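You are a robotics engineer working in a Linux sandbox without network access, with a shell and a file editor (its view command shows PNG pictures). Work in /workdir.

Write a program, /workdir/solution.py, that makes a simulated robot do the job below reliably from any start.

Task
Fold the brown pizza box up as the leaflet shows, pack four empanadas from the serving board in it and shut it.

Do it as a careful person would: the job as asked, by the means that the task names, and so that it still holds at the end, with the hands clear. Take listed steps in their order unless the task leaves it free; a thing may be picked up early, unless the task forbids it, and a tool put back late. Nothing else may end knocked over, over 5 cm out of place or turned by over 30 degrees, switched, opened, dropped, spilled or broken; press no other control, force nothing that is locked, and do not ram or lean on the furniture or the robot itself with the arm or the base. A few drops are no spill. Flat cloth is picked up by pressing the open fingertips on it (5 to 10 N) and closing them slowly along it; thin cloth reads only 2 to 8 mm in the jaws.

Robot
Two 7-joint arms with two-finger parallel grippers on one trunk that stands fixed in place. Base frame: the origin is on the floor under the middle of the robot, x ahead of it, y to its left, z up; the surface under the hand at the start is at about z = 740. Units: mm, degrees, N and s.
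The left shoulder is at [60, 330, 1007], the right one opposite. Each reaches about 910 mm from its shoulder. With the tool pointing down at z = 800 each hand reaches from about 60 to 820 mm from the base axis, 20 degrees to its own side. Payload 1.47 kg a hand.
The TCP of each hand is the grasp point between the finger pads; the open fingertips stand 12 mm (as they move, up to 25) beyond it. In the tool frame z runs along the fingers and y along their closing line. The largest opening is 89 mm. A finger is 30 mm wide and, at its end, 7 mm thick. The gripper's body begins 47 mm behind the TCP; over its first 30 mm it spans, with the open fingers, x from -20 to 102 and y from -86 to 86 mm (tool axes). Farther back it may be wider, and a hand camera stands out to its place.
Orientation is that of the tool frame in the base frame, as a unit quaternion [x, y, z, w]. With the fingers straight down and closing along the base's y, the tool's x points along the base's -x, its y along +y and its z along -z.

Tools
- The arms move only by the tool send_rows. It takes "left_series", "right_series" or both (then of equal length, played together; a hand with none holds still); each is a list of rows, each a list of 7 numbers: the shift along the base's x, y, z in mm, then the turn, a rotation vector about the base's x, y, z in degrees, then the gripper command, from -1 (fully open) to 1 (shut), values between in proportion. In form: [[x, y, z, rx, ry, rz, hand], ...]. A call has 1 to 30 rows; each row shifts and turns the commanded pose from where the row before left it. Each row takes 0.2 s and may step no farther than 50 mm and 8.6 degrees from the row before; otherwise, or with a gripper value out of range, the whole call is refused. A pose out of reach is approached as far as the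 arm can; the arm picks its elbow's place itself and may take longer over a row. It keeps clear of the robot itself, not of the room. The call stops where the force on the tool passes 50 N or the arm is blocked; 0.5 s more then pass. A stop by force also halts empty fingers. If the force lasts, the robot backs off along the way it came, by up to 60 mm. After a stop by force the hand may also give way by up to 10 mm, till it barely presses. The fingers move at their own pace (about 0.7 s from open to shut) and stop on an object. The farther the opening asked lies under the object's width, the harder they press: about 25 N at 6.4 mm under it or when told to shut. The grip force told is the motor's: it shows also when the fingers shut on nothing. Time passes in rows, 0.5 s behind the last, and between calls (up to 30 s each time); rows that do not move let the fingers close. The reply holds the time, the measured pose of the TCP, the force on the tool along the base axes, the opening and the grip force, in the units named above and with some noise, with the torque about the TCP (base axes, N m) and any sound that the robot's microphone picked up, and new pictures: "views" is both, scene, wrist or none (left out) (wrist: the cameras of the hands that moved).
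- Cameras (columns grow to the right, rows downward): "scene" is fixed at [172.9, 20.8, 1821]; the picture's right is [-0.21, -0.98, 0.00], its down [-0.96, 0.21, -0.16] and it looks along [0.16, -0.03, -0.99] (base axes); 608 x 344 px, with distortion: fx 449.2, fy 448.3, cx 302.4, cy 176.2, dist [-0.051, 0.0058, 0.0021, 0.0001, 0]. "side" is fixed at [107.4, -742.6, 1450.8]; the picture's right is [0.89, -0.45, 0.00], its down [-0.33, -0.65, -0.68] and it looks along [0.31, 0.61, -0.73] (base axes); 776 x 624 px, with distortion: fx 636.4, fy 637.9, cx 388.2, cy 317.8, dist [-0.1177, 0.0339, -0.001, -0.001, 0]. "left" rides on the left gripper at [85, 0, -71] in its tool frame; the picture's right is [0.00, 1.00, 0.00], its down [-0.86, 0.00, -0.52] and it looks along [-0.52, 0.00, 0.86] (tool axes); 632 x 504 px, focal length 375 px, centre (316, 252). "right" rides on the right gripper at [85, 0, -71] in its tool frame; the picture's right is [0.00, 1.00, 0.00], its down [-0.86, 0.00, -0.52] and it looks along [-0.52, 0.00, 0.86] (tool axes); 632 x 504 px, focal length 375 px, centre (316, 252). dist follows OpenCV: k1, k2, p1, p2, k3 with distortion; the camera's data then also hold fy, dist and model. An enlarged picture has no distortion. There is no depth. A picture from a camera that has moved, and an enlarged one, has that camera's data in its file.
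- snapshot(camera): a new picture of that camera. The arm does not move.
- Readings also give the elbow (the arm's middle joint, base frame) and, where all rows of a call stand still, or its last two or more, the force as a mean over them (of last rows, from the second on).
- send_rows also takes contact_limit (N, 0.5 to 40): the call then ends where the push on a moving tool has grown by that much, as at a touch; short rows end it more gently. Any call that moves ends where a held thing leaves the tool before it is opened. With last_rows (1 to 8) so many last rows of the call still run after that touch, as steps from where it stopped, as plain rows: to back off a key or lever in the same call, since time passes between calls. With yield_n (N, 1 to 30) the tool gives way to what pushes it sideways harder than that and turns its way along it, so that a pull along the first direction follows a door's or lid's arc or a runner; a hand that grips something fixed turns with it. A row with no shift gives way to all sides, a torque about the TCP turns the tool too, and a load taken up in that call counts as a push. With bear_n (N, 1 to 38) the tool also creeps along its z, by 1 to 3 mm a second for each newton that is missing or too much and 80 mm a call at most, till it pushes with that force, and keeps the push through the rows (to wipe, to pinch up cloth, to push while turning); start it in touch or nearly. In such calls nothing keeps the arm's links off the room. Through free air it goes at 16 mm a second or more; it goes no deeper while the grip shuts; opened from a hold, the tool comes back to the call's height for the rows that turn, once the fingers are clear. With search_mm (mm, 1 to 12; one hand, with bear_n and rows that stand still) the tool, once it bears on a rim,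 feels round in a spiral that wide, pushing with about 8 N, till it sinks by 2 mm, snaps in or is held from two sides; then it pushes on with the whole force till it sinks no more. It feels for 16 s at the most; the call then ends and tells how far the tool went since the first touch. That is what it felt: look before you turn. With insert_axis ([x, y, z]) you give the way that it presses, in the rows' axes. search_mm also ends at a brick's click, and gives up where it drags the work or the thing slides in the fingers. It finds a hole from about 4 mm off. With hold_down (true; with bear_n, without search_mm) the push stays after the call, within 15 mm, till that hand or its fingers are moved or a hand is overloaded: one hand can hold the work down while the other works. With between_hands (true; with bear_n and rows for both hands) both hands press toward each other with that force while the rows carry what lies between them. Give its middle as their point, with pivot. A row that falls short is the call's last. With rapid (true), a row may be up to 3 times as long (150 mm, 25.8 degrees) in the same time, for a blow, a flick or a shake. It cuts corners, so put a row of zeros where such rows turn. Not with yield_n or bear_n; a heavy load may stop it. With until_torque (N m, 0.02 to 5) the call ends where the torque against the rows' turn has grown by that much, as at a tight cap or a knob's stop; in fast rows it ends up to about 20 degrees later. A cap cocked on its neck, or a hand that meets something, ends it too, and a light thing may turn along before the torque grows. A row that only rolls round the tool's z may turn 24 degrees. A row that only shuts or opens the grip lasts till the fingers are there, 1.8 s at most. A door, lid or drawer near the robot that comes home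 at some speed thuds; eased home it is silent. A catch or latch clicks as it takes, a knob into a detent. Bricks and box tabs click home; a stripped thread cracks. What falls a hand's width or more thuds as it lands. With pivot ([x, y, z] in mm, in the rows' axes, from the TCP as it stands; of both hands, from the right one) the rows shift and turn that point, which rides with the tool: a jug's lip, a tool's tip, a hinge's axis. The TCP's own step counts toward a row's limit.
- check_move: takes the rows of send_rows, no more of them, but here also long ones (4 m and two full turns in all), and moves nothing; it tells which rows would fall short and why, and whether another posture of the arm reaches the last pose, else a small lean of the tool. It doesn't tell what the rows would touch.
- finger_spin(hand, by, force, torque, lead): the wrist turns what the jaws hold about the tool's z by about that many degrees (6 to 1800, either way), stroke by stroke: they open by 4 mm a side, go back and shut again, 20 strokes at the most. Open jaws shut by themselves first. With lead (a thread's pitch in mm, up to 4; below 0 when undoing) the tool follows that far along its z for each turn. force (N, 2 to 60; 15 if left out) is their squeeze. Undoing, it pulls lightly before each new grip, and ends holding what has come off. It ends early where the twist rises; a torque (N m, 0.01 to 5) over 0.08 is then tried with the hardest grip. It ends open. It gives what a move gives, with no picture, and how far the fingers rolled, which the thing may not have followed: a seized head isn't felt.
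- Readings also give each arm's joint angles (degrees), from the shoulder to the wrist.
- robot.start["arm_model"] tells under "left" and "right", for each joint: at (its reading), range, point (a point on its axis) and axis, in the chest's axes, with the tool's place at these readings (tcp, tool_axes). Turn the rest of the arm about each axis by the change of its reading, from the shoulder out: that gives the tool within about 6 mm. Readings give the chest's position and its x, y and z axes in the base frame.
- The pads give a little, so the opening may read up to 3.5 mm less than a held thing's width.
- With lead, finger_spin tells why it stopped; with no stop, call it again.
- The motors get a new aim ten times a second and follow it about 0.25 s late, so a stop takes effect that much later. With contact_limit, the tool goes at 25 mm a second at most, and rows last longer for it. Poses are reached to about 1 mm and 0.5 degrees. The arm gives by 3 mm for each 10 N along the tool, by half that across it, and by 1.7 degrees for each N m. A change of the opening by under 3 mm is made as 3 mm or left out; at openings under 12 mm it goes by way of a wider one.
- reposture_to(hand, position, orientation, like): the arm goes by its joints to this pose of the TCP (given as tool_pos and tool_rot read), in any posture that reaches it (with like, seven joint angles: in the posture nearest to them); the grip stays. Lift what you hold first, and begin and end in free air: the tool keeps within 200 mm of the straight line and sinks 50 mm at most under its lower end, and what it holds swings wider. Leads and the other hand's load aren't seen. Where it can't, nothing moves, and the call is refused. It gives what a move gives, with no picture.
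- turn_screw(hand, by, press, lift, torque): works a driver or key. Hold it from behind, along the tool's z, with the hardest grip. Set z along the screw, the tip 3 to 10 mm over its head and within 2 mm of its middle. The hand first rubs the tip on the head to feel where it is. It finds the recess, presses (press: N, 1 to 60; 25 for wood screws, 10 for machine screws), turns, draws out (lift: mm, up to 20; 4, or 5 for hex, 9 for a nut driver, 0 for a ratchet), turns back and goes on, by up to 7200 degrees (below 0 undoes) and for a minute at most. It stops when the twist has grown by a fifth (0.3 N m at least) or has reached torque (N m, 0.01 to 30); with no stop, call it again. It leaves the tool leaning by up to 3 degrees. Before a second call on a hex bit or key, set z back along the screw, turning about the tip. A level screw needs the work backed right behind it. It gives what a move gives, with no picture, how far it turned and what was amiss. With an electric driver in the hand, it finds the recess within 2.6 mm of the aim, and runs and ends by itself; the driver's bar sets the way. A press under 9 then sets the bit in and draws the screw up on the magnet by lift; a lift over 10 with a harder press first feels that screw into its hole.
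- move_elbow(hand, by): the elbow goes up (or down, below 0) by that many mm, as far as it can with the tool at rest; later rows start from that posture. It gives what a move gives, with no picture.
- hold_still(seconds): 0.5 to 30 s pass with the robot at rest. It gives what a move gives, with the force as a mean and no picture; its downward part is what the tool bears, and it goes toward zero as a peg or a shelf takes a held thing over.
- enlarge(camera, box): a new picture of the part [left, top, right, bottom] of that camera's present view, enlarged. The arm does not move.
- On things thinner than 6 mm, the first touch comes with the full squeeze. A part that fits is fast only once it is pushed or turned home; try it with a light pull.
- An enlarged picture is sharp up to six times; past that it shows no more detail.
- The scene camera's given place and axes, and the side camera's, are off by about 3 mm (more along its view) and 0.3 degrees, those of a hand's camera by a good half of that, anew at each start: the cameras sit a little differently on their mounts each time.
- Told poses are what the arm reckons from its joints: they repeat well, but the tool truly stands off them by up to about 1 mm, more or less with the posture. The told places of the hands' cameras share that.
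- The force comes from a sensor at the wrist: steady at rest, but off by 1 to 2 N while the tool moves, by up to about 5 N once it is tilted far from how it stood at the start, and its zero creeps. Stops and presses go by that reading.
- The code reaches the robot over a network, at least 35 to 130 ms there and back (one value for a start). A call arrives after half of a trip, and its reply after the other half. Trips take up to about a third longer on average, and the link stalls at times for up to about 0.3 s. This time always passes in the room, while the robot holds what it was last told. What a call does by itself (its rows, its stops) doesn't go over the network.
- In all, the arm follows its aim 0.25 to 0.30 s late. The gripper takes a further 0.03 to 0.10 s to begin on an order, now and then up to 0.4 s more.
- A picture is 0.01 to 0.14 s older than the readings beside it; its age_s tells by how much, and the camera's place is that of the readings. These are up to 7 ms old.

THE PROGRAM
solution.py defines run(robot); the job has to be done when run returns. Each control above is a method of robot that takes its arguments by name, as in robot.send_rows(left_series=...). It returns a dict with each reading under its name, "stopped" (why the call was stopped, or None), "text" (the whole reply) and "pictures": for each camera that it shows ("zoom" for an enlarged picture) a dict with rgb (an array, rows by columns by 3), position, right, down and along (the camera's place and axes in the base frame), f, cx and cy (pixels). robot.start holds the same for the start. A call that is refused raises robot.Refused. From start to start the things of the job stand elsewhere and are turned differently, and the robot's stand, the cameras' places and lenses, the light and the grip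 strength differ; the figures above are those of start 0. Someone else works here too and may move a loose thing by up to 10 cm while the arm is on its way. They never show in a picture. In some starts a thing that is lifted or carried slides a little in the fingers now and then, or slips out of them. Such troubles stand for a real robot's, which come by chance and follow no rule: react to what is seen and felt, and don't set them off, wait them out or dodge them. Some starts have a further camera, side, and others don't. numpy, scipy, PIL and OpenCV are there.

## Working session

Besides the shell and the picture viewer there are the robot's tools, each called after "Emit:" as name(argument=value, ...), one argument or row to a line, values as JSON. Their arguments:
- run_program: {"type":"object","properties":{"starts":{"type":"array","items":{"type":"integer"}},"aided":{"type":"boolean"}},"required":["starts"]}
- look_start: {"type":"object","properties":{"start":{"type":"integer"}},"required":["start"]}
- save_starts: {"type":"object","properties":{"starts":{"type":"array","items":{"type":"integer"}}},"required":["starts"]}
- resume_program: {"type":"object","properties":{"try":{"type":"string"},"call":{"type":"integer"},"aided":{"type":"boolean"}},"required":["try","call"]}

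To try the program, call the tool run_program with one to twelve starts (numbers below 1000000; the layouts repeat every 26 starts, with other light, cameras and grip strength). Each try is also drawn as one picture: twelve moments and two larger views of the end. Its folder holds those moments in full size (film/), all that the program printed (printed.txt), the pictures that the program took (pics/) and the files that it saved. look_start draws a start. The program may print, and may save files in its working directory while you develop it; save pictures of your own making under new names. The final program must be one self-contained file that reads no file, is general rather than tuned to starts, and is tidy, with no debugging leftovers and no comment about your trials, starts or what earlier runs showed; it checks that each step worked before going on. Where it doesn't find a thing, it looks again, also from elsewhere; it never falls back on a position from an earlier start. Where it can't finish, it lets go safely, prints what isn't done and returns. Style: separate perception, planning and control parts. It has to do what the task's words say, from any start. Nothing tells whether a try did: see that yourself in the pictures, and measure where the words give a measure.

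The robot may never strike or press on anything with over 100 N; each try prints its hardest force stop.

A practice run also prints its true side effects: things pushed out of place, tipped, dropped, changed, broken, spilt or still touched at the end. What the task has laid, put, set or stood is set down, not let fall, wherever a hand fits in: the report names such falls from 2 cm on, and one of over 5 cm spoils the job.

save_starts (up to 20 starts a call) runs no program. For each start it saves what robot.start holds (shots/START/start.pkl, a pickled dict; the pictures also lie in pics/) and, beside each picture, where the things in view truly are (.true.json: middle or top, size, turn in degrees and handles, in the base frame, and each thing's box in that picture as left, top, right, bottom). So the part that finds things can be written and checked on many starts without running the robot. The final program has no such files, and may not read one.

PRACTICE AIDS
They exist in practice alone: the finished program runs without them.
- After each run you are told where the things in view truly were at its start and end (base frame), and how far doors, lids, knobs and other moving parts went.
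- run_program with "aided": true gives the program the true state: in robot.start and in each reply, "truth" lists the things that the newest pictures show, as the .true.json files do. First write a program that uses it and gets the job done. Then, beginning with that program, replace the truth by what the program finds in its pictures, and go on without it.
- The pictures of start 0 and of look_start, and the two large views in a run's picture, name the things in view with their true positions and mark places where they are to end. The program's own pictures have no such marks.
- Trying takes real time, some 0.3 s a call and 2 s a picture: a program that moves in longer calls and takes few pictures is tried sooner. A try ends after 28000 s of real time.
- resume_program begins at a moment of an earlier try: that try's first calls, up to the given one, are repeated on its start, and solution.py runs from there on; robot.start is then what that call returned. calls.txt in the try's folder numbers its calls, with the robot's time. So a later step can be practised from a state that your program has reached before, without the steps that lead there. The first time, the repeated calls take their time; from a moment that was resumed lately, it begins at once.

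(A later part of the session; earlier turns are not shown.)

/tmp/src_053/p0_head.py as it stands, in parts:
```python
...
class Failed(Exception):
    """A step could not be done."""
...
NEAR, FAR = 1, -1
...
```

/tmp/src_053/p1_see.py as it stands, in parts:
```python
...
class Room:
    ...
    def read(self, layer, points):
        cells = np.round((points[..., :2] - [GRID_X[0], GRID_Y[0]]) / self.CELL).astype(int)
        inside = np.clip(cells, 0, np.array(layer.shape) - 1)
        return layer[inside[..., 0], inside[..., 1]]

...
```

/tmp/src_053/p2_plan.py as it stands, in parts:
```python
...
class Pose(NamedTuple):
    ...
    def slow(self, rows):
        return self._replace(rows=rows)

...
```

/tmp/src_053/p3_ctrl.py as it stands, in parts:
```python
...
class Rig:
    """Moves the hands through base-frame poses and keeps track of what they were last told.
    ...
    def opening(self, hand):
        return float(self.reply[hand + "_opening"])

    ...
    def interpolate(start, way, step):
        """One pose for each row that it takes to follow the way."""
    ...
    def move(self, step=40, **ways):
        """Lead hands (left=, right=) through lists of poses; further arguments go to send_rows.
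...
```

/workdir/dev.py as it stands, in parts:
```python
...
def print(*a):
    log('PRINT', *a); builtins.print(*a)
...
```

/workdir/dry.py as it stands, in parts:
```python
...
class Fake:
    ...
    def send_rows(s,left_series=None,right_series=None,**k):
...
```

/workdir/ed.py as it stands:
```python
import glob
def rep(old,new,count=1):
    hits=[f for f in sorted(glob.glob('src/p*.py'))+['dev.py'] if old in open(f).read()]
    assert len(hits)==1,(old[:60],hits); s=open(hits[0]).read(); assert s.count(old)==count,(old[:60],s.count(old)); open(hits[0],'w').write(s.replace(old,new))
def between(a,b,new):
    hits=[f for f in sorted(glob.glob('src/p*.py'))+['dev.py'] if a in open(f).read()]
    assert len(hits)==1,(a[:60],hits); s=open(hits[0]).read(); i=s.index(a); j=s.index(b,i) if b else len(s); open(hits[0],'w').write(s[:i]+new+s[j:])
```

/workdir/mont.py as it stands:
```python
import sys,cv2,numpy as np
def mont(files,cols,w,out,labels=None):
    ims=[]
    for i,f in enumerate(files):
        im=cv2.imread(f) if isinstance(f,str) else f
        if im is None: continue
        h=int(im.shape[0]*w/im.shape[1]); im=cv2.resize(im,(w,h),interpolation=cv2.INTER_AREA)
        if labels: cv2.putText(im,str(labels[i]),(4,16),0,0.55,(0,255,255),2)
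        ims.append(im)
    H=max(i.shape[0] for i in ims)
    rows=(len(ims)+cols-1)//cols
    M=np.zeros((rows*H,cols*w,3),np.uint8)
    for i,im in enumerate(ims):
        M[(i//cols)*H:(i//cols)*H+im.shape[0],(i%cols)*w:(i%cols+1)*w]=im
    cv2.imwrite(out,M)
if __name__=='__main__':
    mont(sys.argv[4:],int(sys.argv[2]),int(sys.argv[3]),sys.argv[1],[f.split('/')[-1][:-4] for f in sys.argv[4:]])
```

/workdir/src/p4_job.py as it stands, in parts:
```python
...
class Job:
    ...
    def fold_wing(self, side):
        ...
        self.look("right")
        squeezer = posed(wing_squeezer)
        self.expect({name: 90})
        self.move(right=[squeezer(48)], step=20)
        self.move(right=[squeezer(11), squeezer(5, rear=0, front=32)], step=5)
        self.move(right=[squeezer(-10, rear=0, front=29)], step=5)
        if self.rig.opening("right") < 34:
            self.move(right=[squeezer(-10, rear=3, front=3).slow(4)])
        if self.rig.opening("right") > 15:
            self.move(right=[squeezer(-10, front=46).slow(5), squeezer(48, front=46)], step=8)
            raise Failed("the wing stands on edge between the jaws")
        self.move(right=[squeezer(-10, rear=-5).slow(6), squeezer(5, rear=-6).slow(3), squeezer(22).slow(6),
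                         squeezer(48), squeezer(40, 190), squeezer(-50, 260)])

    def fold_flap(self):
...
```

```bash
cd /workdir; grep -n "" runs/051_start63/log.txt | sed -n '/^[0-9]*:275 /,+22p' | cut -c1-230; ls runs/053_start61/pics | grep png | sed -n 45,60p | tr '\n' ' '; for r in runs/051_start*; do echo $r; grep -A0 -h "fold_wing" $r/log.txt | grep -E "\*(4|2[0-9]) " | grep -v "\*4 fold_wing |r \[-\?14" | cut -c1-120 | tail -8; done | head -90
```

```text
279:275 t527 send*8 fold_wing |r [-127 235 194] F[-0 0 0] o25.2 
280:276 t530 send*16 fold_wing |r [-166 234 163] F[-1 1 2] o34.0 
281:  277 look box(388.9 -190.0 188.3) nbe=85 fbe=85 fw=64 bw=30 lid=18 
282:278 t532 send*4 fold_wing |r [-166 193 115] F[-2 1 2] o34.0 
283:279 t535 send*10 fold_wing |r [-123 187 119] F[-5 0 1] o31.2 
284:280 t536 send*4 fold_wing |r [-109 189 119] F[-5 1 2] o28.4 
285:281 t538 send*4 fold_wing |r [-107 197 111] F[-2 3 3] o6.4 
286:282 t543 send*21 fold_wing |r [-67 292 225] F[-1 1 2] o34.0 
287:283 t544 send*1 travel<survey |r [-70 300 234] F[-1 1 2] o88.8 
288:284 t547 repo reposture<travel<survey |r [1 144 433] F[0 0 -1] o88.8 
289:  285 survey box(390.6 -191.2 188.2) nbe=85 fbe=85 fw=89 bw=28 lid=18 
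290:STEP folding the lid's near wing call 285 wall 1756
291:286 t549 send*1 travel<fold_wing |r [3 146 421] F[0 -0 -1] o39.6 
292:287 t552 repo reposture<travel<fold_wing |r [132 281 226] F[0 0 0] o39.6 
293:288 t554 send*8 fold_wing |r [146 262 168] F[1 0 1] o39.6 
294:  289 look box(389.9 -191.8 188.2) nbe=85 fbe=85 fw=89 bw=32 lid=14 
295:290 t556 send*5 fold_wing |r [146 207 113] F[1 -0 1] o39.6 
296:291 t559 send*4 fold_wing |r [146 207 114] F[1 -2 1] o2.8 
297:292 t563 send*18 fold_wing |r [97 191 131] F[4 1 0] o3.2 
298:293 t566 send*8 fold_wing |r [126 188 135] F[-2 1 1] o2.8 
299:294 t569 send*8 fold_wing |r [126 242 191] F[0 0 1] o25.2 
300:295 t572 send*16 fold_wing |r [164 238 159] F[1 0 1] o34.0 
301:  296 look box(391.7 -191.5 188.5) nbe=85 fbe=85 nw=66 fw=88 bw=33 lid=13 
244_left.png 245_right.png 248_left.png 257_left.png 258_right.png 260_left.png 269_right.png 276_right.png 286_right.png 290_right.png 298_right.png 310_left.png 311_right.png 314_left.png 323_left.png 324_right.png runs/051_start52
268 t504 send*4 fold_wing |r [-164 197 109] F[-1 1 -1] o34.0 
270 t509 send*4 fold_wing |r [-108 194 113] F[-5 0 -2] o28.4 
271 t511 send*4 fold_wing |r [-107 202 105] F[-4 1 -0] o6.4 
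272 t516 send*21 fold_wing |r [-68 300 213] F[-1 0 -1] o34.0 
289 t551 send*4 fold_wing |r [107 194 114] F[4 -0 -1] o28.4 
290 t552 send*4 fold_wing |r [106 202 106] F[3 1 -0] o6.8 
291 t557 send*21 fold_wing |r [65 306 212] F[-1 0 -1] o35.2 
runs/051_start53
280 t562 send*4 fold_wing |r [-164 193 116] F[-0 0 1] o34.5 
282 t567 send*4 fold_wing |r [-108 189 119] F[-4 -0 0] o28.7 
283 t568 send*4 fold_wing |r [-107 197 111] F[-1 1 2] o6.7 
284 t574 send*21 fold_wing |r [-67 293 224] F[-0 0 1] o33.9 
299 t606 send*4 fold_wing |r [164 196 113] F[-0 0 0] o33.6 
301 t611 send*4 fold_wing |r [107 192 118] F[4 -0 1] o29.3 g3.2 
302 t612 send*4 fold_wing |r [106 201 110] F[-0 1 1] o6.4 
303 t617 send*21 fold_wing |r [66 303 217] F[0 0 0] o33.9 
runs/051_start54
246 t481 send*4 fold_wing |r [-164 194 112] F[-1 -0 -1] o34.0 
248 t486 send*4 fold_wing |r [-108 191 116] F[-5 0 -0] o28.5 g1.1 
249 t488 send*4 fold_wing |r [-107 199 108] F[-4 1 0] o6.0 
250 t494 send*21 fold_wing |r [-67 297 218] F[-1 -1 0] o34.5 
265 t524 send*4 fold_wing |r [164 197 110] F[-1 -0 -0] o34.0 
267 t529 send*4 fold_wing |r [108 193 115] F[3 -1 -0] o28.5 
268 t530 send*4 fold_wing |r [106 201 107] F[-2 1 1] o6.8 
269 t536 send*21 fold_wing |r [66 304 212] F[-1 -0 0] o34.8 
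runs/051_start56
253 t490 send*4 fold_wing |r [-164 198 111] F[0 -1 0] o34.1 TEXT stops so far: 1, the hardest at 63 N 
255 t496 send*4 fold_wing |r [-107 194 116] F[-4 -1 -1] o28.8 g1.5 TEXT stops so far: 1, the hardest at 63 N 
256 t498 send*4 fold_wing |r [-107 202 108] F[-2 1 0] o6.0 TEXT stops so far: 1, the hardest at 63 N 
257 t502 send*21 fold_wing |r [-66 304 215] F[-0 -0 0] o34.1 TEXT stops so far: 1, the hardest at 63 N 
272 t532 send*4 fold_wing |r [164 198 110] F[0 -1 0] o34.1 TEXT stops so far: 1, the hardest at 63 N 
274 t538 send*4 fold_wing |r [107 194 115] F[1 -1 -1] o28.8 g1.6 STOP stopped in row 4 (right hand): the held thing left
276 t540 send*4 fold_wing |r [107 203 105] F[1 1 1] o6.7 TEXT stops so far: 1, the hardest at 63 N 
277 t545 send*21 fold_wing |r [67 307 211] F[-0 -1 -1] o34.1 TEXT stops so far: 1, the hardest at 63 N 
runs/051_start59
246 t464 send*4 fold_wing |r [-165 195 111] F[-0 1 -1] o33.8 
248 t470 send*4 fold_wing |r [-109 191 116] F[-5 1 -1] o28.8 g1.5 
249 t471 send*4 fold_wing |r [-107 199 108] F[-2 2 0] o6.5 
250 t476 send*21 fold_wing |r [-67 297 219] F[-0 1 -1] o33.8 
265 t505 send*4 fold_wing |r [164 194 113] F[-0 1 -1] o33.8 
267 t509 send*4 fold_wing |r [107 190 118] F[4 1 -1] o28.8 
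268 t510 send*4 fold_wing |r [106 198 110] F[1 2 -0] o6.8 
269 t515 send*21 fold_wing |r [66 297 220] F[-1 1 -1] o33.8 
runs/051_start60
233 t483 send*4 fold_wing |r [-164 196 112] F[1 -0 1] o34.1 
235 t488 send*4 fold_wing |r [-107 193 116] F[-6 1 1] o29.1 g2.0 
236 t489 send*4 fold_wing |r [-107 201 109] F[-5 2 2] o6.8 
237 t494 send*21 fold_wing |r [-64 300 218] F[1 -0 1] o34.1 
252 t524 send*4 fold_wing |r [164 198 111] F[1 -0 0] o34.1 
254 t529 send*4 fold_wing |r [107 194 116] F[4 0 -0] o28.1 
255 t531 send*4 fold_wing |r [107 203 107] F[3 0 -0] o6.0 
256 t536 send*21 fold_wing |r [66 307 213] F[1 -0 -0] o34.1 
runs/051_start62
302 t573 send*4 fold_wing |r [-165 194 115] F[1 -0 1] o34.0 
304 t578 send*4 fold_wing |r [-108 189 118] F[-3 -1 -1] o28.8 g2.0 
305 t579 send*4 fold_wing |r [-107 198 110] F[-1 0 1] o6.8 
306 t585 send*21 fold_wing |r [-67 295 221] F[1 -0 0] o34.4 
321 t615 send*4 fold_wing |r [164 199 111] F[1 0 1] o33.7 
323 t619 send*4 fold_wing |r [106 194 116] F[5 -0 1] o29.2 g1.2 
324 t621 send*4 fold_wing |r [105 202 107] F[0 1 2] o6.8 
325 t626 send*21 fold_wing |r [66 306 213] F[1 0 1] o34.0 
runs/051_start63
299 t580 send*4 fold_wing |r [105 190 120] F[1 1 1] o39.6 g5.7 
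300 t581 send*4 fold_wing |r [105 195 111] F[-2 -2 2] o39.2 g25.0 
301 t586 send*21 fold_wing |l [6 -10 9] F[1 1 2] o90.0 |r [154 226 154] F[-2 1 -0] o41.2 g25.8 STOP stopped in row 20 (l
323 t623 send*4 approach<hold<fold_wing |l [0 -22 76] F[0 -0 1] o88.8 TEXT stops so far: 1, the hardest at 83 N 
334 t642 send*4 fold_wing |r [165 204 101] F[1 0 1] o34.0 TEXT stops so far: 1, the hardest at 83 N 
336 t648 send*4 fold_wing |r [107 200 106] F[4 -0 1] o28.4 TEXT stops so far: 1, the hardest at 83 N 
337 t649 send*4 fold_wing |r [107 208 97] F[2 1 2] o6.4 TEXT stops so far: 1, the hardest at 83 N 
338 t655 send*21 fold_wing |r [68 315 199] F[1 -0 1] o34.4 TEXT stops so far: 1, the hardest at 83 N 
runs/051_start64
238 t475 send*4 fold_wing |r [-164 193 114] F[0 -0 1] o34.0 
240 t480 send*4 fold_wing |r [-107 189 118] F[-4 -0 1] o28.3 
241 t481 send*4 fold_wing |r [-106 197 111] F[-1 1 2] o6.9 
242 t487 send*21 fold_wing |r [-67 290 224] F[-0 -0 0] o34.0 
257 t517 send*4 fold_wing |r [164 198 112] F[-1 -1 0] o34.0 
259 t522 send*4 fold_wing |r [107 194 115] F[4 -1 0] o28.3 
260 t524 send*4 fold_wing |r [106 202 107] F[2 -1 0] o6.4 
261 t528 send*21 fold_wing |r [65 305 214] F[-1 -1 0] o34.0 
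runs/051_start65
273 t524 send*4 fold_wing |r [-165 192 114] F[-0 0 0] o34.0 
275 t528 send*4 fold_wing |r [-108 188 119] F[-4 -0 0] o28.4 
276 t529 send*4 fold_wing |r [-107 196 111] F[-3 0 1] o6.4 
277 t534 send*21 fold_wing |r [-66 292 223] F[0 -0 0] o34.0 
292 t564 send*4 fold_wing |r [164 194 113] F[-0 0 0] o34.0 
294 t568 send*4 fold_wing |r [107 190 117] F[5 0 -0] o28.8 g1.4 
295 t569 send*4 fold_wing |r [106 199 109] F[4 1 1] o6.8 
296 t574 send*21 fold_wing |r [67 299 220] F[-0 -0 0] o34.0 
runs/051_start76
```

```bash
cd /workdir; P=runs/053_start61/pics; python3 mont.py my/m.png 3 520 $P/290_right.png $P/298_right.png $P/310_left.png $P/311_right.png $P/314_left.png $P/324_right.png; sed -n 276,300p runs/053_start61/calls.txt | tr '\n' ';'
```

```text
276 527.6 s send_rows;277 529.0 s send_rows;278 530.8 s reposture_to;279 531.6 s reposture_to;280 531.6 s snapshot;281 531.7 s snapshot;282 534.0 s reposture_to;283 534.0 s snapshot;284 535.7 s send_rows;285 539.0 s send_rows;286 541.0 s send_rows;287 542.0 s send_rows;288 543.9 s send_rows;289 545.1 s send_rows;290 548.0 s reposture_to;291 550.1 s send_rows;292 550.2 s snapshot;293 551.9 s send_rows;294 554.0 s send_rows;295 558.2 s send_rows;296 560.5 s send_rows;297 563.0 s send_rows;298 566.8 s send_rows;299 566.9 s snapshot;300 568.4 s send_rows;
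```

View /workdir/my/m.png

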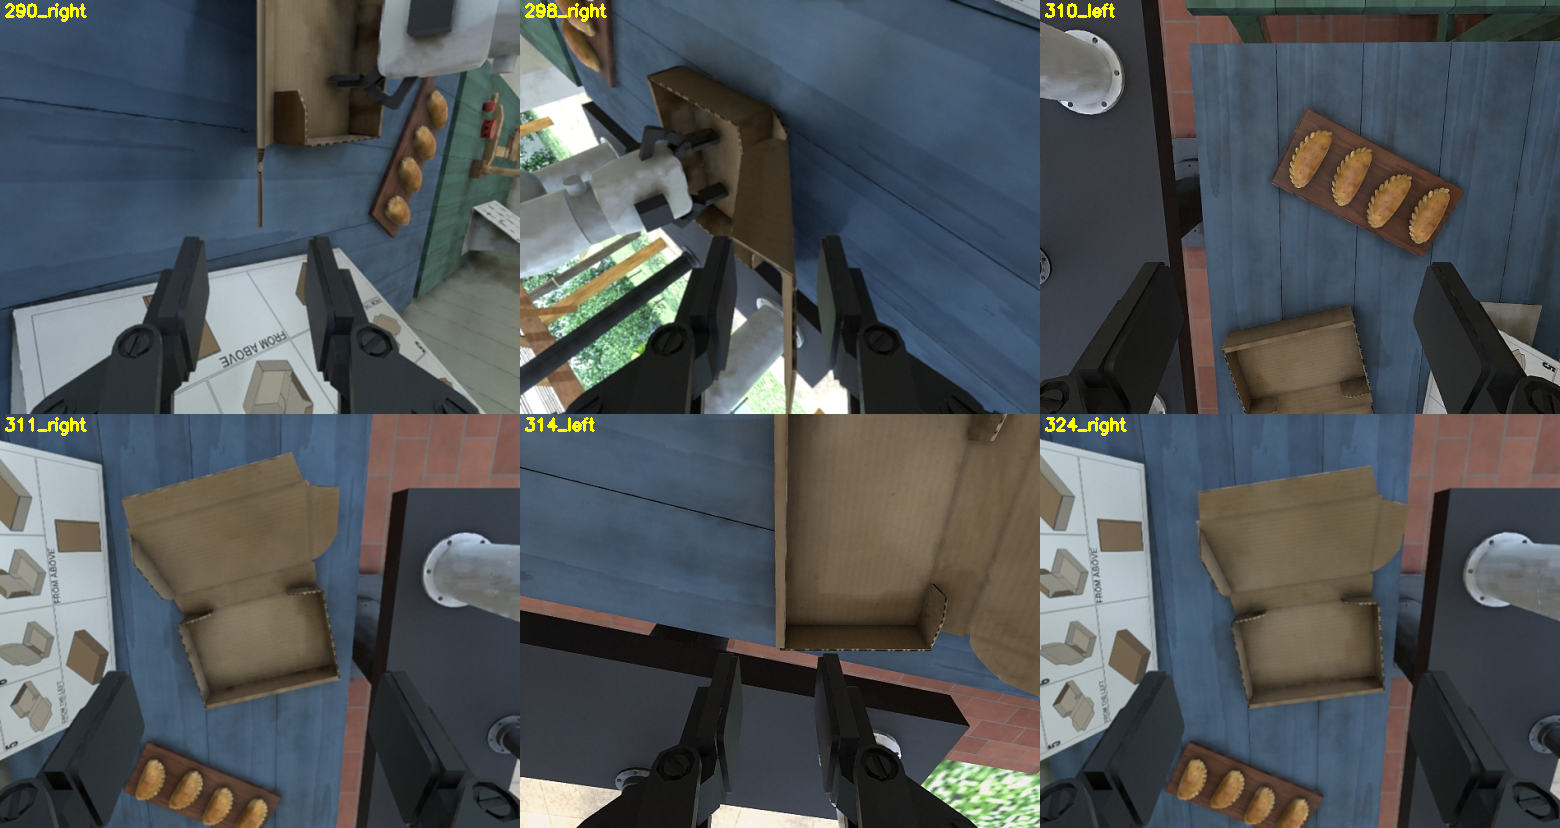

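```bash
cd /workdir; cat > d61.py <<'EOF'


def run(robot):
    np.set_printoptions(suppress=True, precision=1, linewidth=200)
    def show(tag, rep):
        print(tag, 'R', np.array(rep['right_tool_pos']), np.array(rep['right_ft_force']), rep['right_opening'], rep['right_gripper_force'], np.array(rep['right_joint angles']), 'elb', np.array(rep['right_elbow']),
              'L', np.array(rep['left_tool_pos']), np.array(rep['left_ft_force']), rep['stopped'])
    st = robot.start
    show('start', st)
    sq = partial(wing_squeezer, 30, 18, FAR)
    p0 = sq(-10, rear=3, front=3)
    R = Rotation.from_quat(st['right_tool_rot']).as_matrix() @ p0.rotation.T
    way = [sq(-10, rear=-5).slow(6), sq(5, rear=-6).slow(3), sq(22).slow(6), sq(48), sq(40, 190), sq(-50, 260)]
    poses = [p._replace(position=R @ p.position, rotation=R @ p.rotation) for p in [p0] + Rig.interpolate(p0, way, 40)]
    rows = list(map(Rig.row, poses, poses[1:]))
    for a, b in ((0, 6), (6, 9), (9, 15), (15, 16), (16, 17), (17, 18), (18, 19), (19, 21)):
        rep = robot.send_rows(right_series=rows[a:b], views='wrist')
        show('rows %d' % b, rep)
        if b in (6, 15, 17, 18): robot.snapshot(camera='scene')
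        if rep['stopped']: robot.snapshot(camera='scene'); break
EOF
cat src/p0_head.py src/p1_see.py src/p2_plan.py src/p3_ctrl.py d61.py > solution.py
```

```text
(no output)
```

Emit:
resume_program(
  try="053_start61",
  call=261,
)

```text
start 61: the program ran to its end; ended at 505 s after 11 calls; force stops 1, the hardest at 71 N; side effects: emp box is still touched; picture: runs/054_start61/film.png
truly, at the start (base frame, mm): brown pizza box middle [427.0, -160.0, 741.0], turned -169.0 degrees; empanada middle [421.0, 195.0, 766.0], turned 60.0 degrees; brown pizza box inside top [428.0, -162.0, 743.0], turned -169.0 degrees; empanada middle [554.0, 123.0, 766.0], turned 58.0 degrees; empanada middle [626.0, 96.0, 766.0], turned 67.0 degrees; empanada middle [490.0, 164.0, 766.0], turned 65.0 degrees; brown pizza box back wall middle [447.0, -264.0, 741.0], turned to -0.0 degrees (shut 90.0, open 0.0); brown pizza box front wall middle [407.0, -56.0, 741.0], turned to -0.0 degrees (shut 90.0, open 0.0); brown pizza box right side middle [284.0, -188.0, 741.0], turned to 0.0 degrees (shut 90.0, open 0.0); brown pizza box wall top middle [402.0, -29.0, 741.0], turned to -0.0 degrees (shut 90.0, open 0.0); brown pizza box left side middle [570.0, -133.0, 741.0], turned to 0.0 degrees (shut 90.0, open 0.0); brown pizza box right back ear middle [305.0, -291.0, 741.0], turned to 0.0 degrees (shut 90.0, open 0.0); brown pizza box left back ear middle [590.0, -236.0, 741.0], turned to 0.0 degrees (shut 90.0, open 0.0); brown pizza box inner wall middle [397.0, -3.0, 741.0], turned to -0.0 degrees (shut 90.0, open 0.0); brown pizza box right front ear middle [264.0, -82.0, 741.0], turned to -0.0 degrees (shut 90.0, open 0.0); brown pizza box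 left front ear middle [550.0, -27.0, 741.0], turned to -0.0 degrees (shut 90.0, open 0.0)
truly, at the end (base frame, mm): brown pizza box middle [401.0, -209.0, 741.0], turned -170.0 degrees; empanada middle [421.0, 195.0, 766.0], turned 60.0 degrees; brown pizza box inside top [401.0, -210.0, 743.0], turned -170.0 degrees; empanada middle [554.0, 123.0, 766.0], turned 58.0 degrees; empanada middle [626.0, 96.0, 766.0], turned 67.0 degrees; empanada middle [490.0, 164.0, 766.0], turned 65.0 degrees; brown pizza box inner wall middle [388.0, -135.0, 767.0], turned to 97.9 degrees (shut 90.0, open 0.0); brown pizza box front wall middle [386.0, -128.0, 766.0], turned to 89.5 degrees (shut 90.0, open 0.0); brown pizza box wall top middle [387.0, -131.0, 790.0], turned to 81.2 degrees (shut 90.0, open 0.0); brown pizza box right front ear middle [296.0, -148.0, 766.0], turned to 89.6 degrees (shut 90.0, open 0.0); brown pizza box left front ear middle [478.0, -115.0, 765.0], turned to 89.6 degrees (shut 90.0, open 0.0); brown pizza box left lid wing middle [552.0, -355.0, 831.0], turned to 72.2 degrees (shut 90.0, open 0.0); brown pizza box right side middle [281.0, -230.0, 766.0], turned to 89.3 degrees (shut 90.0, open 0.0); brown pizza box left side middle [520.0, -187.0, 766.0], turned to 90.1 degrees (shut 90.0, open 0.0); brown pizza box back wall middle [419.0, -310.0, 753.0], turned to 28.6 degrees (shut 90.0, open 0.0); brown pizza box lid flap middle [446.0, -456.0, 881.0], turned to -0.4 degrees (shut 90.0, open 0.0)
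truly, parts that move: brown pizza box back wall turns from 90 (shut) to 0 (open) degrees: -0 at the start, -0.1 to 83.9 on the way, 28.6 at the end; brown pizza box front wall turns from 90 (shut) to 0 (open) degrees: -0 at the start, -0 to 90.8 on the way, 89.5 at the end; brown pizza box right side turns from 90 (shut) to 0 (open) degrees: 0 at the start, 0 to 161.5 on the way, 89.3 at the end; brown pizza box wall top turns from 90 (shut) to 0 (open) degrees: -0 at the start, -0.1 to 97.9 on the way, 81.2 at the end; brown pizza box left side turns from 90 (shut) to 0 (open) degrees: 0 at the start, 0 to 161 on the way, 90.1 at the end; brown pizza box right back ear turns from 90 (shut) to 0 (open) degrees: 0 at the start, -78.9 to 164.3 on the way, 84.1 at the end; brown pizza box left back ear turns from 90 (shut) to 0 (open) degrees: 0 at the start, -78.3 to 163.6 on the way, 86.6 at the end; brown pizza box inner wall turns from 90 (shut) to 0 (open) degrees: -0 at the start, -0 to 110 on the way, 97.9 at the end
start R [ 525.5 -387.3  865. ] [ 1.9 -0.8  1.5] 6.8 8.5 [-35.7  34.4  17.6  93.7  20.9  88.1 -37.9] elb [ 236.9 -438.  1220. ] L [ 386.1 -166.7  756.8] [-3.1  3.8 29.5] None
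rows 6 R [ 524.7 -381.2  869.9] [ 1.4 -0.8  1.4] 32.0 2.4 [-35.4  33.5  17.9  94.4  21.3  88.1 -37.5] elb [ 234.9 -434.9 1224.1] L [ 386.1 -166.8  756.8] [-3.   3.7 29.1] None
rows 9 R [ 537.6 -379.6  869.1] [-4.8 -0.3  0.8] 41.6 17.8 [-34.4  36.3  18.   90.3  20.9  89.5 -36.3] elb [ 245.  -437.  1213.9] L [ 386.9 -167.4  756.6] [-1.9  1.7 29.2] None
rows 15 R [ 551.9 -377.3  867.1] [-8.1  0.9  0.5] 42.0 13.5 [-33.5  39.5  18.1  85.9  20.9  90.8 -35. ] elb [ 255.9 -440.2 1201.2] L [ 389.3 -169.7  756.3] [ 0.2 -1.7 28.9] None
rows 16 R [ 577.9 -371.3  865.1] [-7.7  4.8  0.1] 42.8 13.2 [-31.5  44.1  18.3  78.6  20.7  92.3 -32.6] elb [ 272.9 -440.9 1183. ] L [ 393.  -170.4  755.6] [ 3.2 -0.9 30.6] None
rows 17 R [ 575.8 -389.9  887.8] [ -9.3  16.6 -10.9] 44.5 20.1 [-33.1  44.3  18.2  74.9  20.8  97.2 -32.6] elb [ 270.  -448.  1182.3] L [ 393.4 -175.9  760.8] [ 5.5 -8.2 32.4] None
rows 18 R [ 579.9 -420.8  914.6] [-0.7 -0.4  0.9] 33.5 0.0 [-34.3  44.9  17.4  68.5  19.8 102.  -32.1] elb [ 269.  -454.1 1179.1] L [ 389.5 -173.2  757.1] [ 1.1 -0.4  1.5] stopped in row 1 (left hand): the force on the tool passed its limit at 71 N (the readings are from after the stop); the commanded pose is now the measured one
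```

```bash
cd /workdir; python3 - <<'EOF'
s=open('d61.py').read()
a=s.index("    way = ["); b=s.index("    poses = ")
s=s[:a]+"    way = [sq(-10, rear=-7, front=50).slow(14), sq(48, front=50).slow(5), sq(40, 190, front=50), sq(-50, 260)]\n"+s[b:]
s=s.replace("((0, 6), (6, 9), (9, 15), (15, 16), (16, 17), (17, 18), (18, 19), (19, 21))","((0, 14), (14, 19), (19, 30))").replace("        if b in (6, 15, 17, 18): robot.snapshot(camera='scene')\n","")
open('d61.py','w').write(s)
EOF
cat src/p0_head.py src/p1_see.py src/p2_plan.py src/p3_ctrl.py d61.py > solution.py; tail -18 solution.py
```

```text
def run(robot):
    np.set_printoptions(suppress=True, precision=1, linewidth=200)
    def show(tag, rep):
        print(tag, 'R', np.array(rep['right_tool_pos']), np.array(rep['right_ft_force']), rep['right_opening'], rep['right_gripper_force'], np.array(rep['right_joint angles']), 'elb', np.array(rep['right_elbow']),
              'L', np.array(rep['left_tool_pos']), np.array(rep['left_ft_force']), rep['stopped'])
    st = robot.start
    show('start', st)
    sq = partial(wing_squeezer, 30, 18, FAR)
    p0 = sq(-10, rear=3, front=3)
    R = Rotation.from_quat(st['right_tool_rot']).as_matrix() @ p0.rotation.T
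    way = [sq(-10, rear=-7, front=50).slow(14), sq(48, front=50).slow(5), sq(40, 190, front=50), sq(-50, 260)]
    poses = [p._replace(position=R @ p.position, rotation=R @ p.rotation) for p in [p0] + Rig.interpolate(p0, way, 40)]
    rows = list(map(Rig.row, poses, poses[1:]))
    for a, b in ((0, 14), (14, 19), (19, 30)):
        rep = robot.send_rows(right_series=rows[a:b], views='wrist')
        show('rows %d' % b, rep)
        if rep['stopped']: robot.snapshot(camera='scene'); break
```

Emit:
resume_program(
  try="053_start61",
  call=261,
)

```text
start 61: the program ran to its end; ended at 503 s after 3 calls; force stops 0; side effects: emp box is still touched; picture: runs/055_start61/film.png
truly, at the start (base frame, mm): brown pizza box middle [427.0, -160.0, 741.0], turned -169.0 degrees; empanada middle [421.0, 195.0, 766.0], turned 60.0 degrees; brown pizza box inside top [428.0, -162.0, 743.0], turned -169.0 degrees; empanada middle [554.0, 123.0, 766.0], turned 58.0 degrees; empanada middle [626.0, 96.0, 766.0], turned 67.0 degrees; empanada middle [490.0, 164.0, 766.0], turned 65.0 degrees; brown pizza box back wall middle [447.0, -264.0, 741.0], turned to -0.0 degrees (shut 90.0, open 0.0); brown pizza box front wall middle [407.0, -56.0, 741.0], turned to -0.0 degrees (shut 90.0, open 0.0); brown pizza box right side middle [284.0, -188.0, 741.0], turned to 0.0 degrees (shut 90.0, open 0.0); brown pizza box wall top middle [402.0, -29.0, 741.0], turned to -0.0 degrees (shut 90.0, open 0.0); brown pizza box left side middle [570.0, -133.0, 741.0], turned to 0.0 degrees (shut 90.0, open 0.0); brown pizza box right back ear middle [305.0, -291.0, 741.0], turned to 0.0 degrees (shut 90.0, open 0.0); brown pizza box left back ear middle [590.0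, -236.0, 741.0], turned to 0.0 degrees (shut 90.0, open 0.0); brown pizza box inner wall middle [397.0, -3.0, 741.0], turned to -0.0 degrees (shut 90.0, open 0.0); brown pizza box right front ear middle [264.0, -82.0, 741.0], turned to -0.0 degrees (shut 90.0, open 0.0); brown pizza box left front ear middle [550.0, -27.0, 741.0], turned to -0.0 degrees (shut 90.0, open 0.0)
truly, at the end (base frame, mm): brown pizza box middle [390.0, -192.0, 741.0], turned -173.0 degrees; empanada middle [421.0, 195.0, 766.0], turned 60.0 degrees; brown pizza box inside top [390.0, -194.0, 743.0], turned -173.0 degrees; empanada middle [554.0, 123.0, 766.0], turned 58.0 degrees; empanada middle [626.0, 96.0, 766.0], turned 67.0 degrees; empanada middle [490.0, 164.0, 766.0], turned 65.0 degrees; brown pizza box inner wall middle [380.0, -118.0, 767.0], turned to 97.9 degrees (shut 90.0, open 0.0); brown pizza box front wall middle [379.0, -111.0, 766.0], turned to 89.5 degrees (shut 90.0, open 0.0); brown pizza box wall top middle [380.0, -114.0, 790.0], turned to 81.2 degrees (shut 90.0, open 0.0); brown pizza box right side middle [269.0, -208.0, 766.0], turned to 89.5 degrees (shut 90.0, open 0.0); brown pizza box left side middle [510.0, -177.0, 766.0], turned to 90.1 degrees (shut 90.0, open 0.0); brown pizza box lid flap middle [420.0, -428.0, 896.0], turned to -1.2 degrees (shut 90.0, open 0.0); brown pizza box back wall middle [403.0, -294.0, 754.0], turned to 32.0 degrees (shut 90.0, open 0.0); brown pizza box right back ear middle [306.0, -285.0, 766.0], turned to 84.3 degrees (shut 90.0, open 0.0); brown pizza box left back ear middle [494.0, -260.0, 765.0], turned to 86.6 degrees (shut 90.0, open 0.0); brown pizza box left lid wing middle [526.0, -338.0, 839.0], turned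 to 89.8 degrees (shut 90.0, open 0.0)
truly, parts that move: brown pizza box back wall turns from 90 (shut) to 0 (open) degrees: -0 at the start, -0 to 32.8 on the way, 32 at the end; brown pizza box front wall turns from 90 (shut) to 0 (open) degrees: -0 at the start, -0 to 89.5 on the way, 89.5 at the end; brown pizza box right side turns from 90 (shut) to 0 (open) degrees: 0 at the start, 0 to 89.5 on the way, 89.5 at the end; brown pizza box wall top turns from 90 (shut) to 0 (open) degrees: -0 at the start, -0 to 81.2 on the way, 81.2 at the end; brown pizza box left side turns from 90 (shut) to 0 (open) degrees: 0 at the start, 0 to 90.1 on the way, 90.1 at the end; brown pizza box right back ear turns from 90 (shut) to 0 (open) degrees: 0 at the start, 0 to 84.4 on the way, 84.3 at the end; brown pizza box left back ear turns from 90 (shut) to 0 (open) degrees: 0 at the start, 0 to 86.6 on the way, 86.6 at the end; brown pizza box inner wall turns from 90 (shut) to 0 (open) degrees: -0 at the start, -0 to 97.9 on the way, 97.9 at the end
start R [ 525.5 -387.3  865. ] [ 1.9 -0.8  1.5] 6.8 8.5 [-35.7  34.4  17.6  93.7  20.9  88.1 -37.9] elb [ 236.9 -438.  1220. ] L [ 386.1 -166.7  756.8] [-3.1  3.8 29.5] None
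rows 14 R [ 523.3 -372.5  876.8] [ 4.4 -1.6  1.7] 56.8 0.6 [-34.9  32.2  18.2  95.2  21.6  88.2 -36.6] elb [ 231.9 -430.1 1228. ] L [ 386.1 -166.8  756.8] [-3.   3.5 28.9] None
rows 19 R [ 579.3 -364.7  874.4] [-0.2  0.1  0. ] 60.1 0.1 [-31.   42.5  18.5  79.5  20.8  91.8 -31.8] elb [ 270.  -437.  1189.1] L [ 386.1 -166.8  756.8] [-2.9  3.7 29.1] None
rows 30 R [ 497.1 -489.6  975.3] [0.1 0.5 0.2] 34.8 0.1 [-43.3  32.4  15.1  77.2  17.8 109.5 -40.2] elb [ 215.  -456.9 1226.9] L [ 386.1 -166.8  756.8] [-2.   3.3 28.3] None
```

```bash
cd /workdir; cat > /tmp/e.py <<'EOF'
from ed import *
rep('''        if self.rig.opening("right") > 15:
            self.move(right=[squeezer(-10, front=46).slow(5), squeezer(48, front=46)], step=8)
            raise Failed("the wing stands on edge between the jaws")
        self.move(right=[squeezer(-10, rear=-5).slow(6), squeezer(5, rear=-6).slow(3), squeezer(22).slow(6),
                         squeezer(48), squeezer(40, 190), squeezer(-50, 260)])
''','''        flat = self.rig.opening("right") < 15
        clear = partial(squeezer, rear=-7, front=50)
        self.move(right=[clear(-10).slow(14), clear(48).slow(5), clear(40, 190), clear(-50, 260)])
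        if not flat:
            raise Failed("the wing stood on edge between the jaws")
''')
EOF
PYTHONPATH=. python3 /tmp/e.py; cat runs/053_start37/printed.txt; ls runs/053_start37/pics | grep png | tail -42 | tr '\n' ' '; sed -n 270,345p runs/053_start37/calls.txt | tr '\n' ';'
```

```text
Trouble with folding the lid's near wing: the pictures don't show it done
Trouble with folding the lid's near wing: the jaws have missed the near wing
Trouble with folding the lid's near wing: the jaws have missed the near wing
Trouble with folding the lid's near wing: the jaws have missed the near wing
Trouble with folding the lid's near wing: the jaws have missed the near wing
Trouble with folding the lid's near wing: the jaws have missed the near wing
Not done: folding the lid's near wing; folding the lid's flap; packing empanada 1; packing empanada 2; packing empanada 3; packing empanada 4; shutting the box
210_left.png 219_left.png 222_left.png 232_left.png 244_left.png 253_left.png 271_left.png 275_left.png 276_right.png 278_left.png 287_right.png 295_right.png 305_right.png 309_right.png 316_right.png 325_right.png 329_right.png 337_right.png 345_right.png 351_left.png 352_right.png 355_left.png 363_left.png 364_right.png 366_left.png 376_right.png 384_left.png 385_right.png 387_left.png 397_right.png 405_left.png 406_right.png 408_left.png 418_right.png 426_left.png 427_right.png 429_left.png 439_right.png 447_left.png 448_right.png 450_left.png 460_right.png 270 514.7 s send_rows;271 516.9 s send_rows;272 519.1 s send_rows;273 523.8 s send_rows;274 523.8 s snapshot;275 525.4 s send_rows;276 528.5 s send_rows;277 530.5 s send_rows;278 531.9 s send_rows;279 537.5 s send_rows;280 539.6 s send_rows;281 543.1 s reposture_to;282 543.2 s snapshot;283 544.6 s send_rows;284 547.4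 s reposture_to;285 549.6 s send_rows;286 549.7 s snapshot;287 551.4 s send_rows;288 553.7 s send_rows;289 558.0 s send_rows;290 560.2 s send_rows;291 563.0 s send_rows;292 566.8 s send_rows;293 566.9 s snapshot;294 568.5 s send_rows;295 571.6 s send_rows;296 573.6 s send_rows;297 575.0 s send_rows;298 580.0 s send_rows;299 581.2 s send_rows;300 583.5 s reposture_to;301 583.5 s snapshot;302 585.4 s send_rows;303 586.4 s send_rows;304 589.4 s reposture_to;305 590.2 s reposture_to;306 590.3 s snapshot;307 590.4 s snapshot;308 592.6 s send_rows;309 595.4 s reposture_to;310 595.4 s snapshot;311 596.8 s send_rows;312 600.2 s send_rows;313 604.7 s send_rows;314 608.7 s send_rows;315 609.9 s send_rows;316 611.8 s reposture_to;317 612.7 s reposture_to;318 612.7 s snapshot;319 612.8 s snapshot;320 615.2 s reposture_to;321 615.2 s snapshot;322 617.0 s send_rows;323 620.4 s send_rows;324 622.4 s send_rows;325 623.4 s send_rows;326 625.4 s send_rows;327 626.6 s send_rows;328 629.5 s reposture_to;329 631.3 s send_rows;330 631.4 s snapshot;331 633.1 s send_rows;332 635.3 s send_rows;333 638.5 s send_rows;334 640.7 s send_rows;335 642.9 s reposture_to;336 644.3 s send_rows;337 648.0 s reposture_to;338 648.1 s snapshot;339 648.2 s snapshot;340 650.8 s reposture_to;341 650.9 s snapshot;342 652.6 s send_rows;343 656.0 s send_rows;344 658.0 s send_rows;345 659.0 s send_rows;
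```

```bash
cd /workdir; P=runs/053_start37/pics; python3 mont.py my/m.png 3 520 $P/325_right.png $P/329_right.png $P/337_right.png $P/345_right.png $P/352_right.png $P/364_right.png $P/376_right.png $P/385_right.png $P/397_right.png; cat src/p1_see.py | sed -n 1,290p
```

```text
# ----------------------------------------------------------------------------------------------
# Perception
# ----------------------------------------------------------------------------------------------

class View:
    """One picture, with its camera and its pixels sorted by colour relative to the blue table."""

    MOUNT_SPREAD = np.array([1.7, 1.7, 3.0, 0.17, 0.17, 0.17])

    def __init__(self, camera, picture, mount=None, light=None):
        """light is the table's tint and brightness; if left out, the table must fill much of the picture."""
        self.camera, self.picture = camera, picture
        self.mount = self.usual_mount = np.zeros(6) if mount is None else mount
        self.mount_spread = self.MOUNT_SPREAD * (1.0 if mount is None else 0.25)
        self.height, self.width = picture["rgb"].shape[:2]
        sharp = picture["rgb"].astype(np.float32) + 4
        soft = cv2.GaussianBlur(sharp, (0, 0), 1.1)
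        chroma = np.log(soft[..., ::2] / soft[..., 1:2])
        level = soft.mean(2)
        self.light = tint, lit = light or self.table_light(chroma, level)
        red, blu = np.moveaxis(chroma - tint, 2, 0)
        warmth, hue = (red - blu) / 0.78, red + blu
        self.table = (warmth < 0.33) & (np.abs(hue) < 0.16) & (level > 0.42 * lit)
        self.card = (warmth > 0.76) & (warmth < 1.5) & (np.abs(hue + 0.08) < 0.14) & (level > 0.4 * lit)
        self.wood = (warmth > 0.85) & (hue > 0.08)
        self.paper = (np.abs(warmth - 0.55) < 0.22) & (np.abs(hue) < 0.12) & (level > 1.15 * lit)
        self.pastry = np.clip((warmth - 1.12) / 0.2, 0, 1) * np.clip((level / lit - 0.3) / 0.6, 0, 1) * (hue < 0.08)
        self.brownness = sharp[..., 0] - sharp[..., 2] * math.exp(tint[0] - tint[1] + 0.4)
        self.evidence = cv2.resize(self.card.astype(np.float32) - self.table, None, fx=0.25, fy=0.25,
                                   interpolation=cv2.INTER_AREA)

    def table_light(self, chroma, level):
        """The tint (log red and blue over green) and brightness of the table, the bluest thing in the work area."""
        pixels = self.project(table_grid(5, xs=(380, 720), ys=(-520, 420)))
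        chroma, level = self.sample(chroma, pixels), self.sample(level, pixels)
        chroma, level = chroma[level > 45], level[level > 45]
        if len(level) < 200:
            raise Failed(f"the {self.camera} camera doesn't show the table")
        blueness = chroma[:, 1] - chroma[:, 0]
        blue = blueness >= np.percentile(blueness, 85)
        for _ in range(3):
            tint = np.median(chroma[blue], 0)
            blue = np.linalg.norm(chroma - tint, axis=1) < 0.08
        return tint, np.percentile(level[blue], 35)

    def pose(self, mount=None):
        """The camera's place and axes (as columns), corrected by how it sits on its mount."""
        mount = self.mount if mount is None else mount
        axes = np.array([self.picture[k] for k in ("right", "down", "along")], float).T
        return self.picture["position"] + axes @ mount[:3], axes @ from_rotvec(mount[3:])

    def project(self, points, mount=None):
        """Pixel (column, row) of base-frame points."""
        position, axes = self.pose(mount)
        local = (points - position) @ axes
        x, y = np.moveaxis(local[..., :2] / np.maximum(local[..., 2:], 10.0), -1, 0)
        p = self.picture
        if "dist" in p:
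            k1, k2, p1, p2, k3 = p["dist"]
            r2 = np.minimum(x * x + y * y, 1.2)
            gain = 1 + r2 * (k1 + r2 * (k2 + r2 * k3))
            x, y = (x * gain + 2 * p1 * x * y + p2 * (r2 + 2 * x * x),
                    y * gain + 2 * p2 * x * y + p1 * (r2 + 2 * y * y))
        return np.stack([p["cx"] + p["f"] * x, p["cy"] + p.get("fy", p["f"]) * y], -1) - 0.5

    def sample(self, layer, pixels):
        """A layer's values at pixels (rows by columns by 2); zero outside the picture."""
        return cv2.remap(np.asarray(layer, np.float32), pixels.astype(np.float32), None, cv2.INTER_LINEAR)

    def silhouette(self, box, scale=1.0):
        """Mask of the box in this picture, and the middle of each panel in it."""
        pixels = self.project(box.faces(CORNER_PANEL, CORNERS))
        mask = np.zeros((round(self.height * scale), round(self.width * scale)), np.uint8)
        fixed = np.round(np.clip((pixels + 0.5) * scale - 0.5, -5000, 5000) * 16).astype(np.int32)
        middles = []
        for index in range(len(PANELS)):
            own = CORNER_PANEL == index
            cv2.fillConvexPoly(mask, cv2.convexHull(fixed[:, own].reshape(-1, 2)), 1, shift=4)
            middles.append(pixels[:, own].mean((0, 1)))
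        return mask, np.array(middles)


class Edges:
    """The box's outline in one view, matched to the nearest steps from card to table within reach."""

    def __init__(self, view, box, reach):
        mask, middles = view.silhouette(box)
        both = view.project(box.faces(RIM_PANEL, RIM))
        way = view.project(box.place(RIM_PANEL, RIM + RIM_WAY)) - both.mean(0)
        normal = way[:, ::-1] * [1, -1] / np.maximum(np.linalg.norm(way, axis=1, keepdims=True), 1e-6)
        normal *= np.sign(((both.mean(0) - middles[RIM_PANEL]) * normal).sum(1))[:, None]
        upper = ((both[1] - both[0]) * normal).sum(1) > 0
        pixel = np.where(upper[:, None], both[1], both[0])

        def along(layer, offsets):
            return view.sample(layer, pixel[:, None] + normal[:, None] * np.array(offsets)[:, None])

        bare = along(mask, [2.5, 4, 6]).max(1) < 0.3
        bare &= (np.abs(pixel - [view.width / 2, view.height / 2]) < [view.width / 2 - 6, view.height / 2 - 6]).all(1)
        offsets = np.arange(-reach - 4, reach + 5)
        card, table = along(view.card, offsets) > 0.5, along(view.table, offsets) > 0.5
        brown = along(view.brownness, offsets)
        step = np.where(card[:, 1:-7] & table[:, 7:-1] & table[:, 8:], brown[:, 3:-5] - brown[:, 5:-3], 0)
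        best = np.argmax(step / (1 + (offsets[4:-4] / reach) ** 2), 1)
        rows = np.arange(len(pixel))
        found = bare & (step[rows, best] > 4)
        profile = brown[rows[:, None], best[:, None] + np.arange(1, 8)]
        inner, outer = profile[:, :2].mean(1), profile[:, -2:].mean(1)
        share = np.clip((profile[:, 1:-1] - outer[:, None]) / np.maximum(inner - outer, 1)[:, None], 0, 1)
        miss = offsets[4:-4][best] + share.sum(1) - 2.5

        plain = (card | table)[:, [reach + 1, reach + 7]].all(1)
        plain &= table[:, reach + 1] | (along(view.table, range(3, 100, 3)).sum(1) > 2.5)
        self.view = view
        self.panel, self.normal = RIM_PANEL[found], normal[found]
        self.flat = RIM[found] + np.where(upper[found], CARD / 2, -CARD / 2)[:, None] * W
        self.target = pixel[found] + normal[found] * miss[found, None]
        agrees = found & (np.abs(miss) < 2.0)
        self.agreeing = np.bincount(RIM_PANEL[agrees], minlength=len(PANELS))
        self.against = np.bincount(RIM_PANEL[bare & plain & ~agrees], minlength=len(PANELS))

    def errors(self, box, mount=None):
        return ((self.view.project(box.place(self.panel, self.flat), mount) - self.target) * self.normal).sum(1)


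class Fit:
    """The box fitted to pictures, with how well its outline is borne out by them.

    spread gives the uncertainty of each value that is to be fitted. How the cameras sit on
    their mounts is fitted too.
    """

    PIXEL_NOISE = 1.2

    def __init__(self, views, guess, spread):
        names = list(spread)
        cameras = {view.camera: view for view in views}
        prior = np.concatenate([[guess[name] for name in names], *(v.usual_mount for v in cameras.values())])
        scale = np.concatenate([[spread[name] for name in names], *(v.mount_spread for v in cameras.values())])

        def unpack(state):
            values = prior + state * scale
            return (guess.changed(dict(zip(names, values))),
                    dict(zip(cameras, values[len(names):].reshape(-1, 6))))

        def residuals(state):
            box, mounts = unpack(state)
            errors = np.concatenate([e.errors(box, mounts[e.view.camera]) for e in edges])
            return np.r_[errors / np.sqrt(1 + np.abs(errors)) / self.PIXEL_NOISE, state]

        state = np.zeros(len(prior))
        for reach in (14, 8, 4, 3):
            edges = [Edges(view, unpack(state)[0], reach) for view in views]
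            result = least_squares(residuals, state, method="lm", xtol=1e-4, ftol=1e-4)
            state = result.x
            box, self.mounts = unpack(state)
            for view in views:
                view.mount = self.mounts[view.camera]
        one_way = [name for name in names if name in PANELS and not name.endswith(" ear")]
        self.box = box.changed({name: max(box[name], 0.0) for name in one_way})
        self.spread = dict(zip(names, scale * np.sqrt(np.diag(np.linalg.inv(result.jac.T @ result.jac)))))
        edges = [Edges(view, self.box, 3) for view in views]
        self.agreeing = dict(zip(PANELS, sum(e.agreeing for e in edges)))
        self.against = dict(zip(PANELS, sum(e.against for e in edges)))

    def support(self, names=PANELS):
        """Share of these panels' visible outline that lies where the fit has it."""
        agreeing, against = (sum(count[name] for name in names) for count in (self.agreeing, self.against))
        return agreeing / (agreeing + against + 1)

    def contradicted(self):
        return self.support() < 0.6 and sum(self.against.values()) > 12

    def sure(self):
        return self.support() > 0.7 and max(self.spread["x"], self.spread["y"], 5 * self.spread["yaw"]) < 2.5


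def overlap(views, box):
    """How much card, less how much bare table, the box would cover in the pictures."""
    return sum(float((view.evidence * view.silhouette(box, 0.25)[0]).sum()) for view in views)


def climb(views, box, steps):
    """Shift and fold the box, by ever smaller steps, to where it covers the card best."""
    best = overlap(views, box)
    for share in (1, 0.5, 0.25, 0.12):
        for _ in range(8):
            before = best
            for name, step in steps.items():
                for sign in (1, -1):
                    trial = box.changed({name: box[name] + sign * share * step})
                    score = overlap(views, trial)
                    if score > best + 2 and trial[name] < MOST_FOLDED.get(name, math.inf):
                        box, best = trial, score
                        break
            if best == before:
                break
    return box


POSE_STEPS = {"x": 30, "y": 30, "yaw": 10}
MOST_FOLDED = {"front wall": 92, "wall top": 100, "back wall": 92, "lid": 96, "flap": 95}


def track_box(views, guess, locked, unsure=()):
    """Fit the box starting from where it was. The creases in unsure may be far from their guesses."""
    spread = {"x": 4, "y": 4, "yaw": 1.5}
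    spread.update({name: 3 for name in PANELS if abs(guess[name]) > 3 and name not in locked})
    unsure = [name for name in unsure if name not in locked]
    spread.update(dict.fromkeys(unsure, 8))
    steps = dict.fromkeys(unsure, 30)
    fit = Fit(views, guess, spread)
    fit = Fit(views, climb(views, fit.box, steps), spread) if unsure else fit
    if fit.support() < 0.85:
        wide = Fit(views, climb(views, climb(views, guess, POSE_STEPS), {**POSE_STEPS, **steps}), spread)
        if wide.sure() and wide.support() > 0.9:
            return wide
    return fit


def find_box(views, shape):
    """Fit a box that is folded like shape, wherever on the table it lies."""
    grid = table_grid(10)
    card = sum(view.sample(view.card, view.project(grid)) for view in views) > 0.5
    card = cv2.morphologyEx(card.astype(np.uint8), cv2.MORPH_OPEN, np.ones((5, 5), np.uint8))
    if not card.any():
        return Fit(views, shape, POSE_STEPS)
    middle = grid[largest_patch(card)].mean(0)
    local_middle = shape.to_local(shape.place(RIM_PANEL, RIM).mean(0))
    fits = []
    for yaw in range(0, 360, 30):
        x, y, _ = middle - turned(W, yaw) @ local_middle
        guess = climb(views, shape.changed({"x": x, "y": y, "yaw": yaw}), POSE_STEPS)
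        fits.append(Fit(views, guess, {"x": 10, "y": 10, "yaw": 4}))
    return max(fits, key=lambda fit: sum(fit.agreeing.values()))


GRID_X, GRID_Y = (160, 920), (-760, 640)


def table_grid(cell, z=TABLE_Z, xs=GRID_X, ys=GRID_Y):
    x, y = np.meshgrid(np.arange(*xs, cell), np.arange(*ys, cell), indexing="ij")
    return np.stack([x, y, np.full(x.shape, z)], -1)


def largest_patch(mask):
    count, labels, stats, _ = cv2.connectedComponentsWithStats(mask.astype(np.uint8))
    return labels == 1 + np.argmax(stats[1:, cv2.CC_STAT_AREA]) if count > 1 else mask.astype(bool)


class Room:
    """What stands round the box: the table's edges, the serving board and the sloping leaflet."""

    CELL = 4
    BOARD_HEIGHT, LEAFLET_SLOPE, LEAFLET_HEIGHT = 42, 55, 270

    def __init__(self, views, box):
        grid = table_grid(self.CELL)
        pixels = [view.project(grid) for view in views]

        def seen(layer):
            mask = sum(view.sample(layer(view), p) for view, p in zip(views, pixels)) > 0.5
            return cv2.morphologyEx(mask.astype(np.uint8), cv2.MORPH_OPEN, np.ones((4, 4), np.uint8)) > 0

        def distance(mask):
            return cv2.distanceTransform((~mask).astype(np.uint8), cv2.DIST_L2, 5) * self.CELL

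        table, own = seen(lambda v: v.table), seen(lambda v: v.silhouette(box)[0])
        table &= largest_patch(distance(table | own) <= 2 * self.CELL)
        table[:int(np.median(table.argmax(0)[table.any(0)]))] = False
        top = np.zeros(table.shape, np.uint8)
        cv2.fillConvexPoly(top, cv2.convexHull(np.argwhere(table)[:, ::-1].astype(np.int32)), 1)
        top = top > 0
        self.inset = distance(~np.pad(top, 1))[1:-1, 1:-1] - distance(top)
        leaflet = largest_patch(seen(lambda v: v.paper) & top)
        self.foot = self.leaflet_foot(grid[leaflet][:, :2]) if leaflet.sum() * self.CELL ** 2 > 5000 else None
        things = seen(lambda v: v.wood | (v.pastry > 0.5)) & (self.inset > 12) & ~own & (distance(leaflet) > 20)
        self.board = grid[largest_patch(things)].mean(0) if things.any() else None
        self.gap = distance(things) - self.CELL

    @staticmethod
    def leaflet_foot(points):
        """The leaflet's front edge: its direction away from the robot, its offset, and where it ends."""
        def hugging(angle):
            depth = points @ [cos(angle), sin(angle)]
            return (depth < np.percentile(depth, 0.5) + 15).sum()

        angle = max(range(-40, 41), key=hugging)
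        back, across = np.array([cos(angle), sin(angle)]), np.array([-sin(angle), cos(angle)])
        offset = np.percentile(points @ back, 0.5) - 3
```

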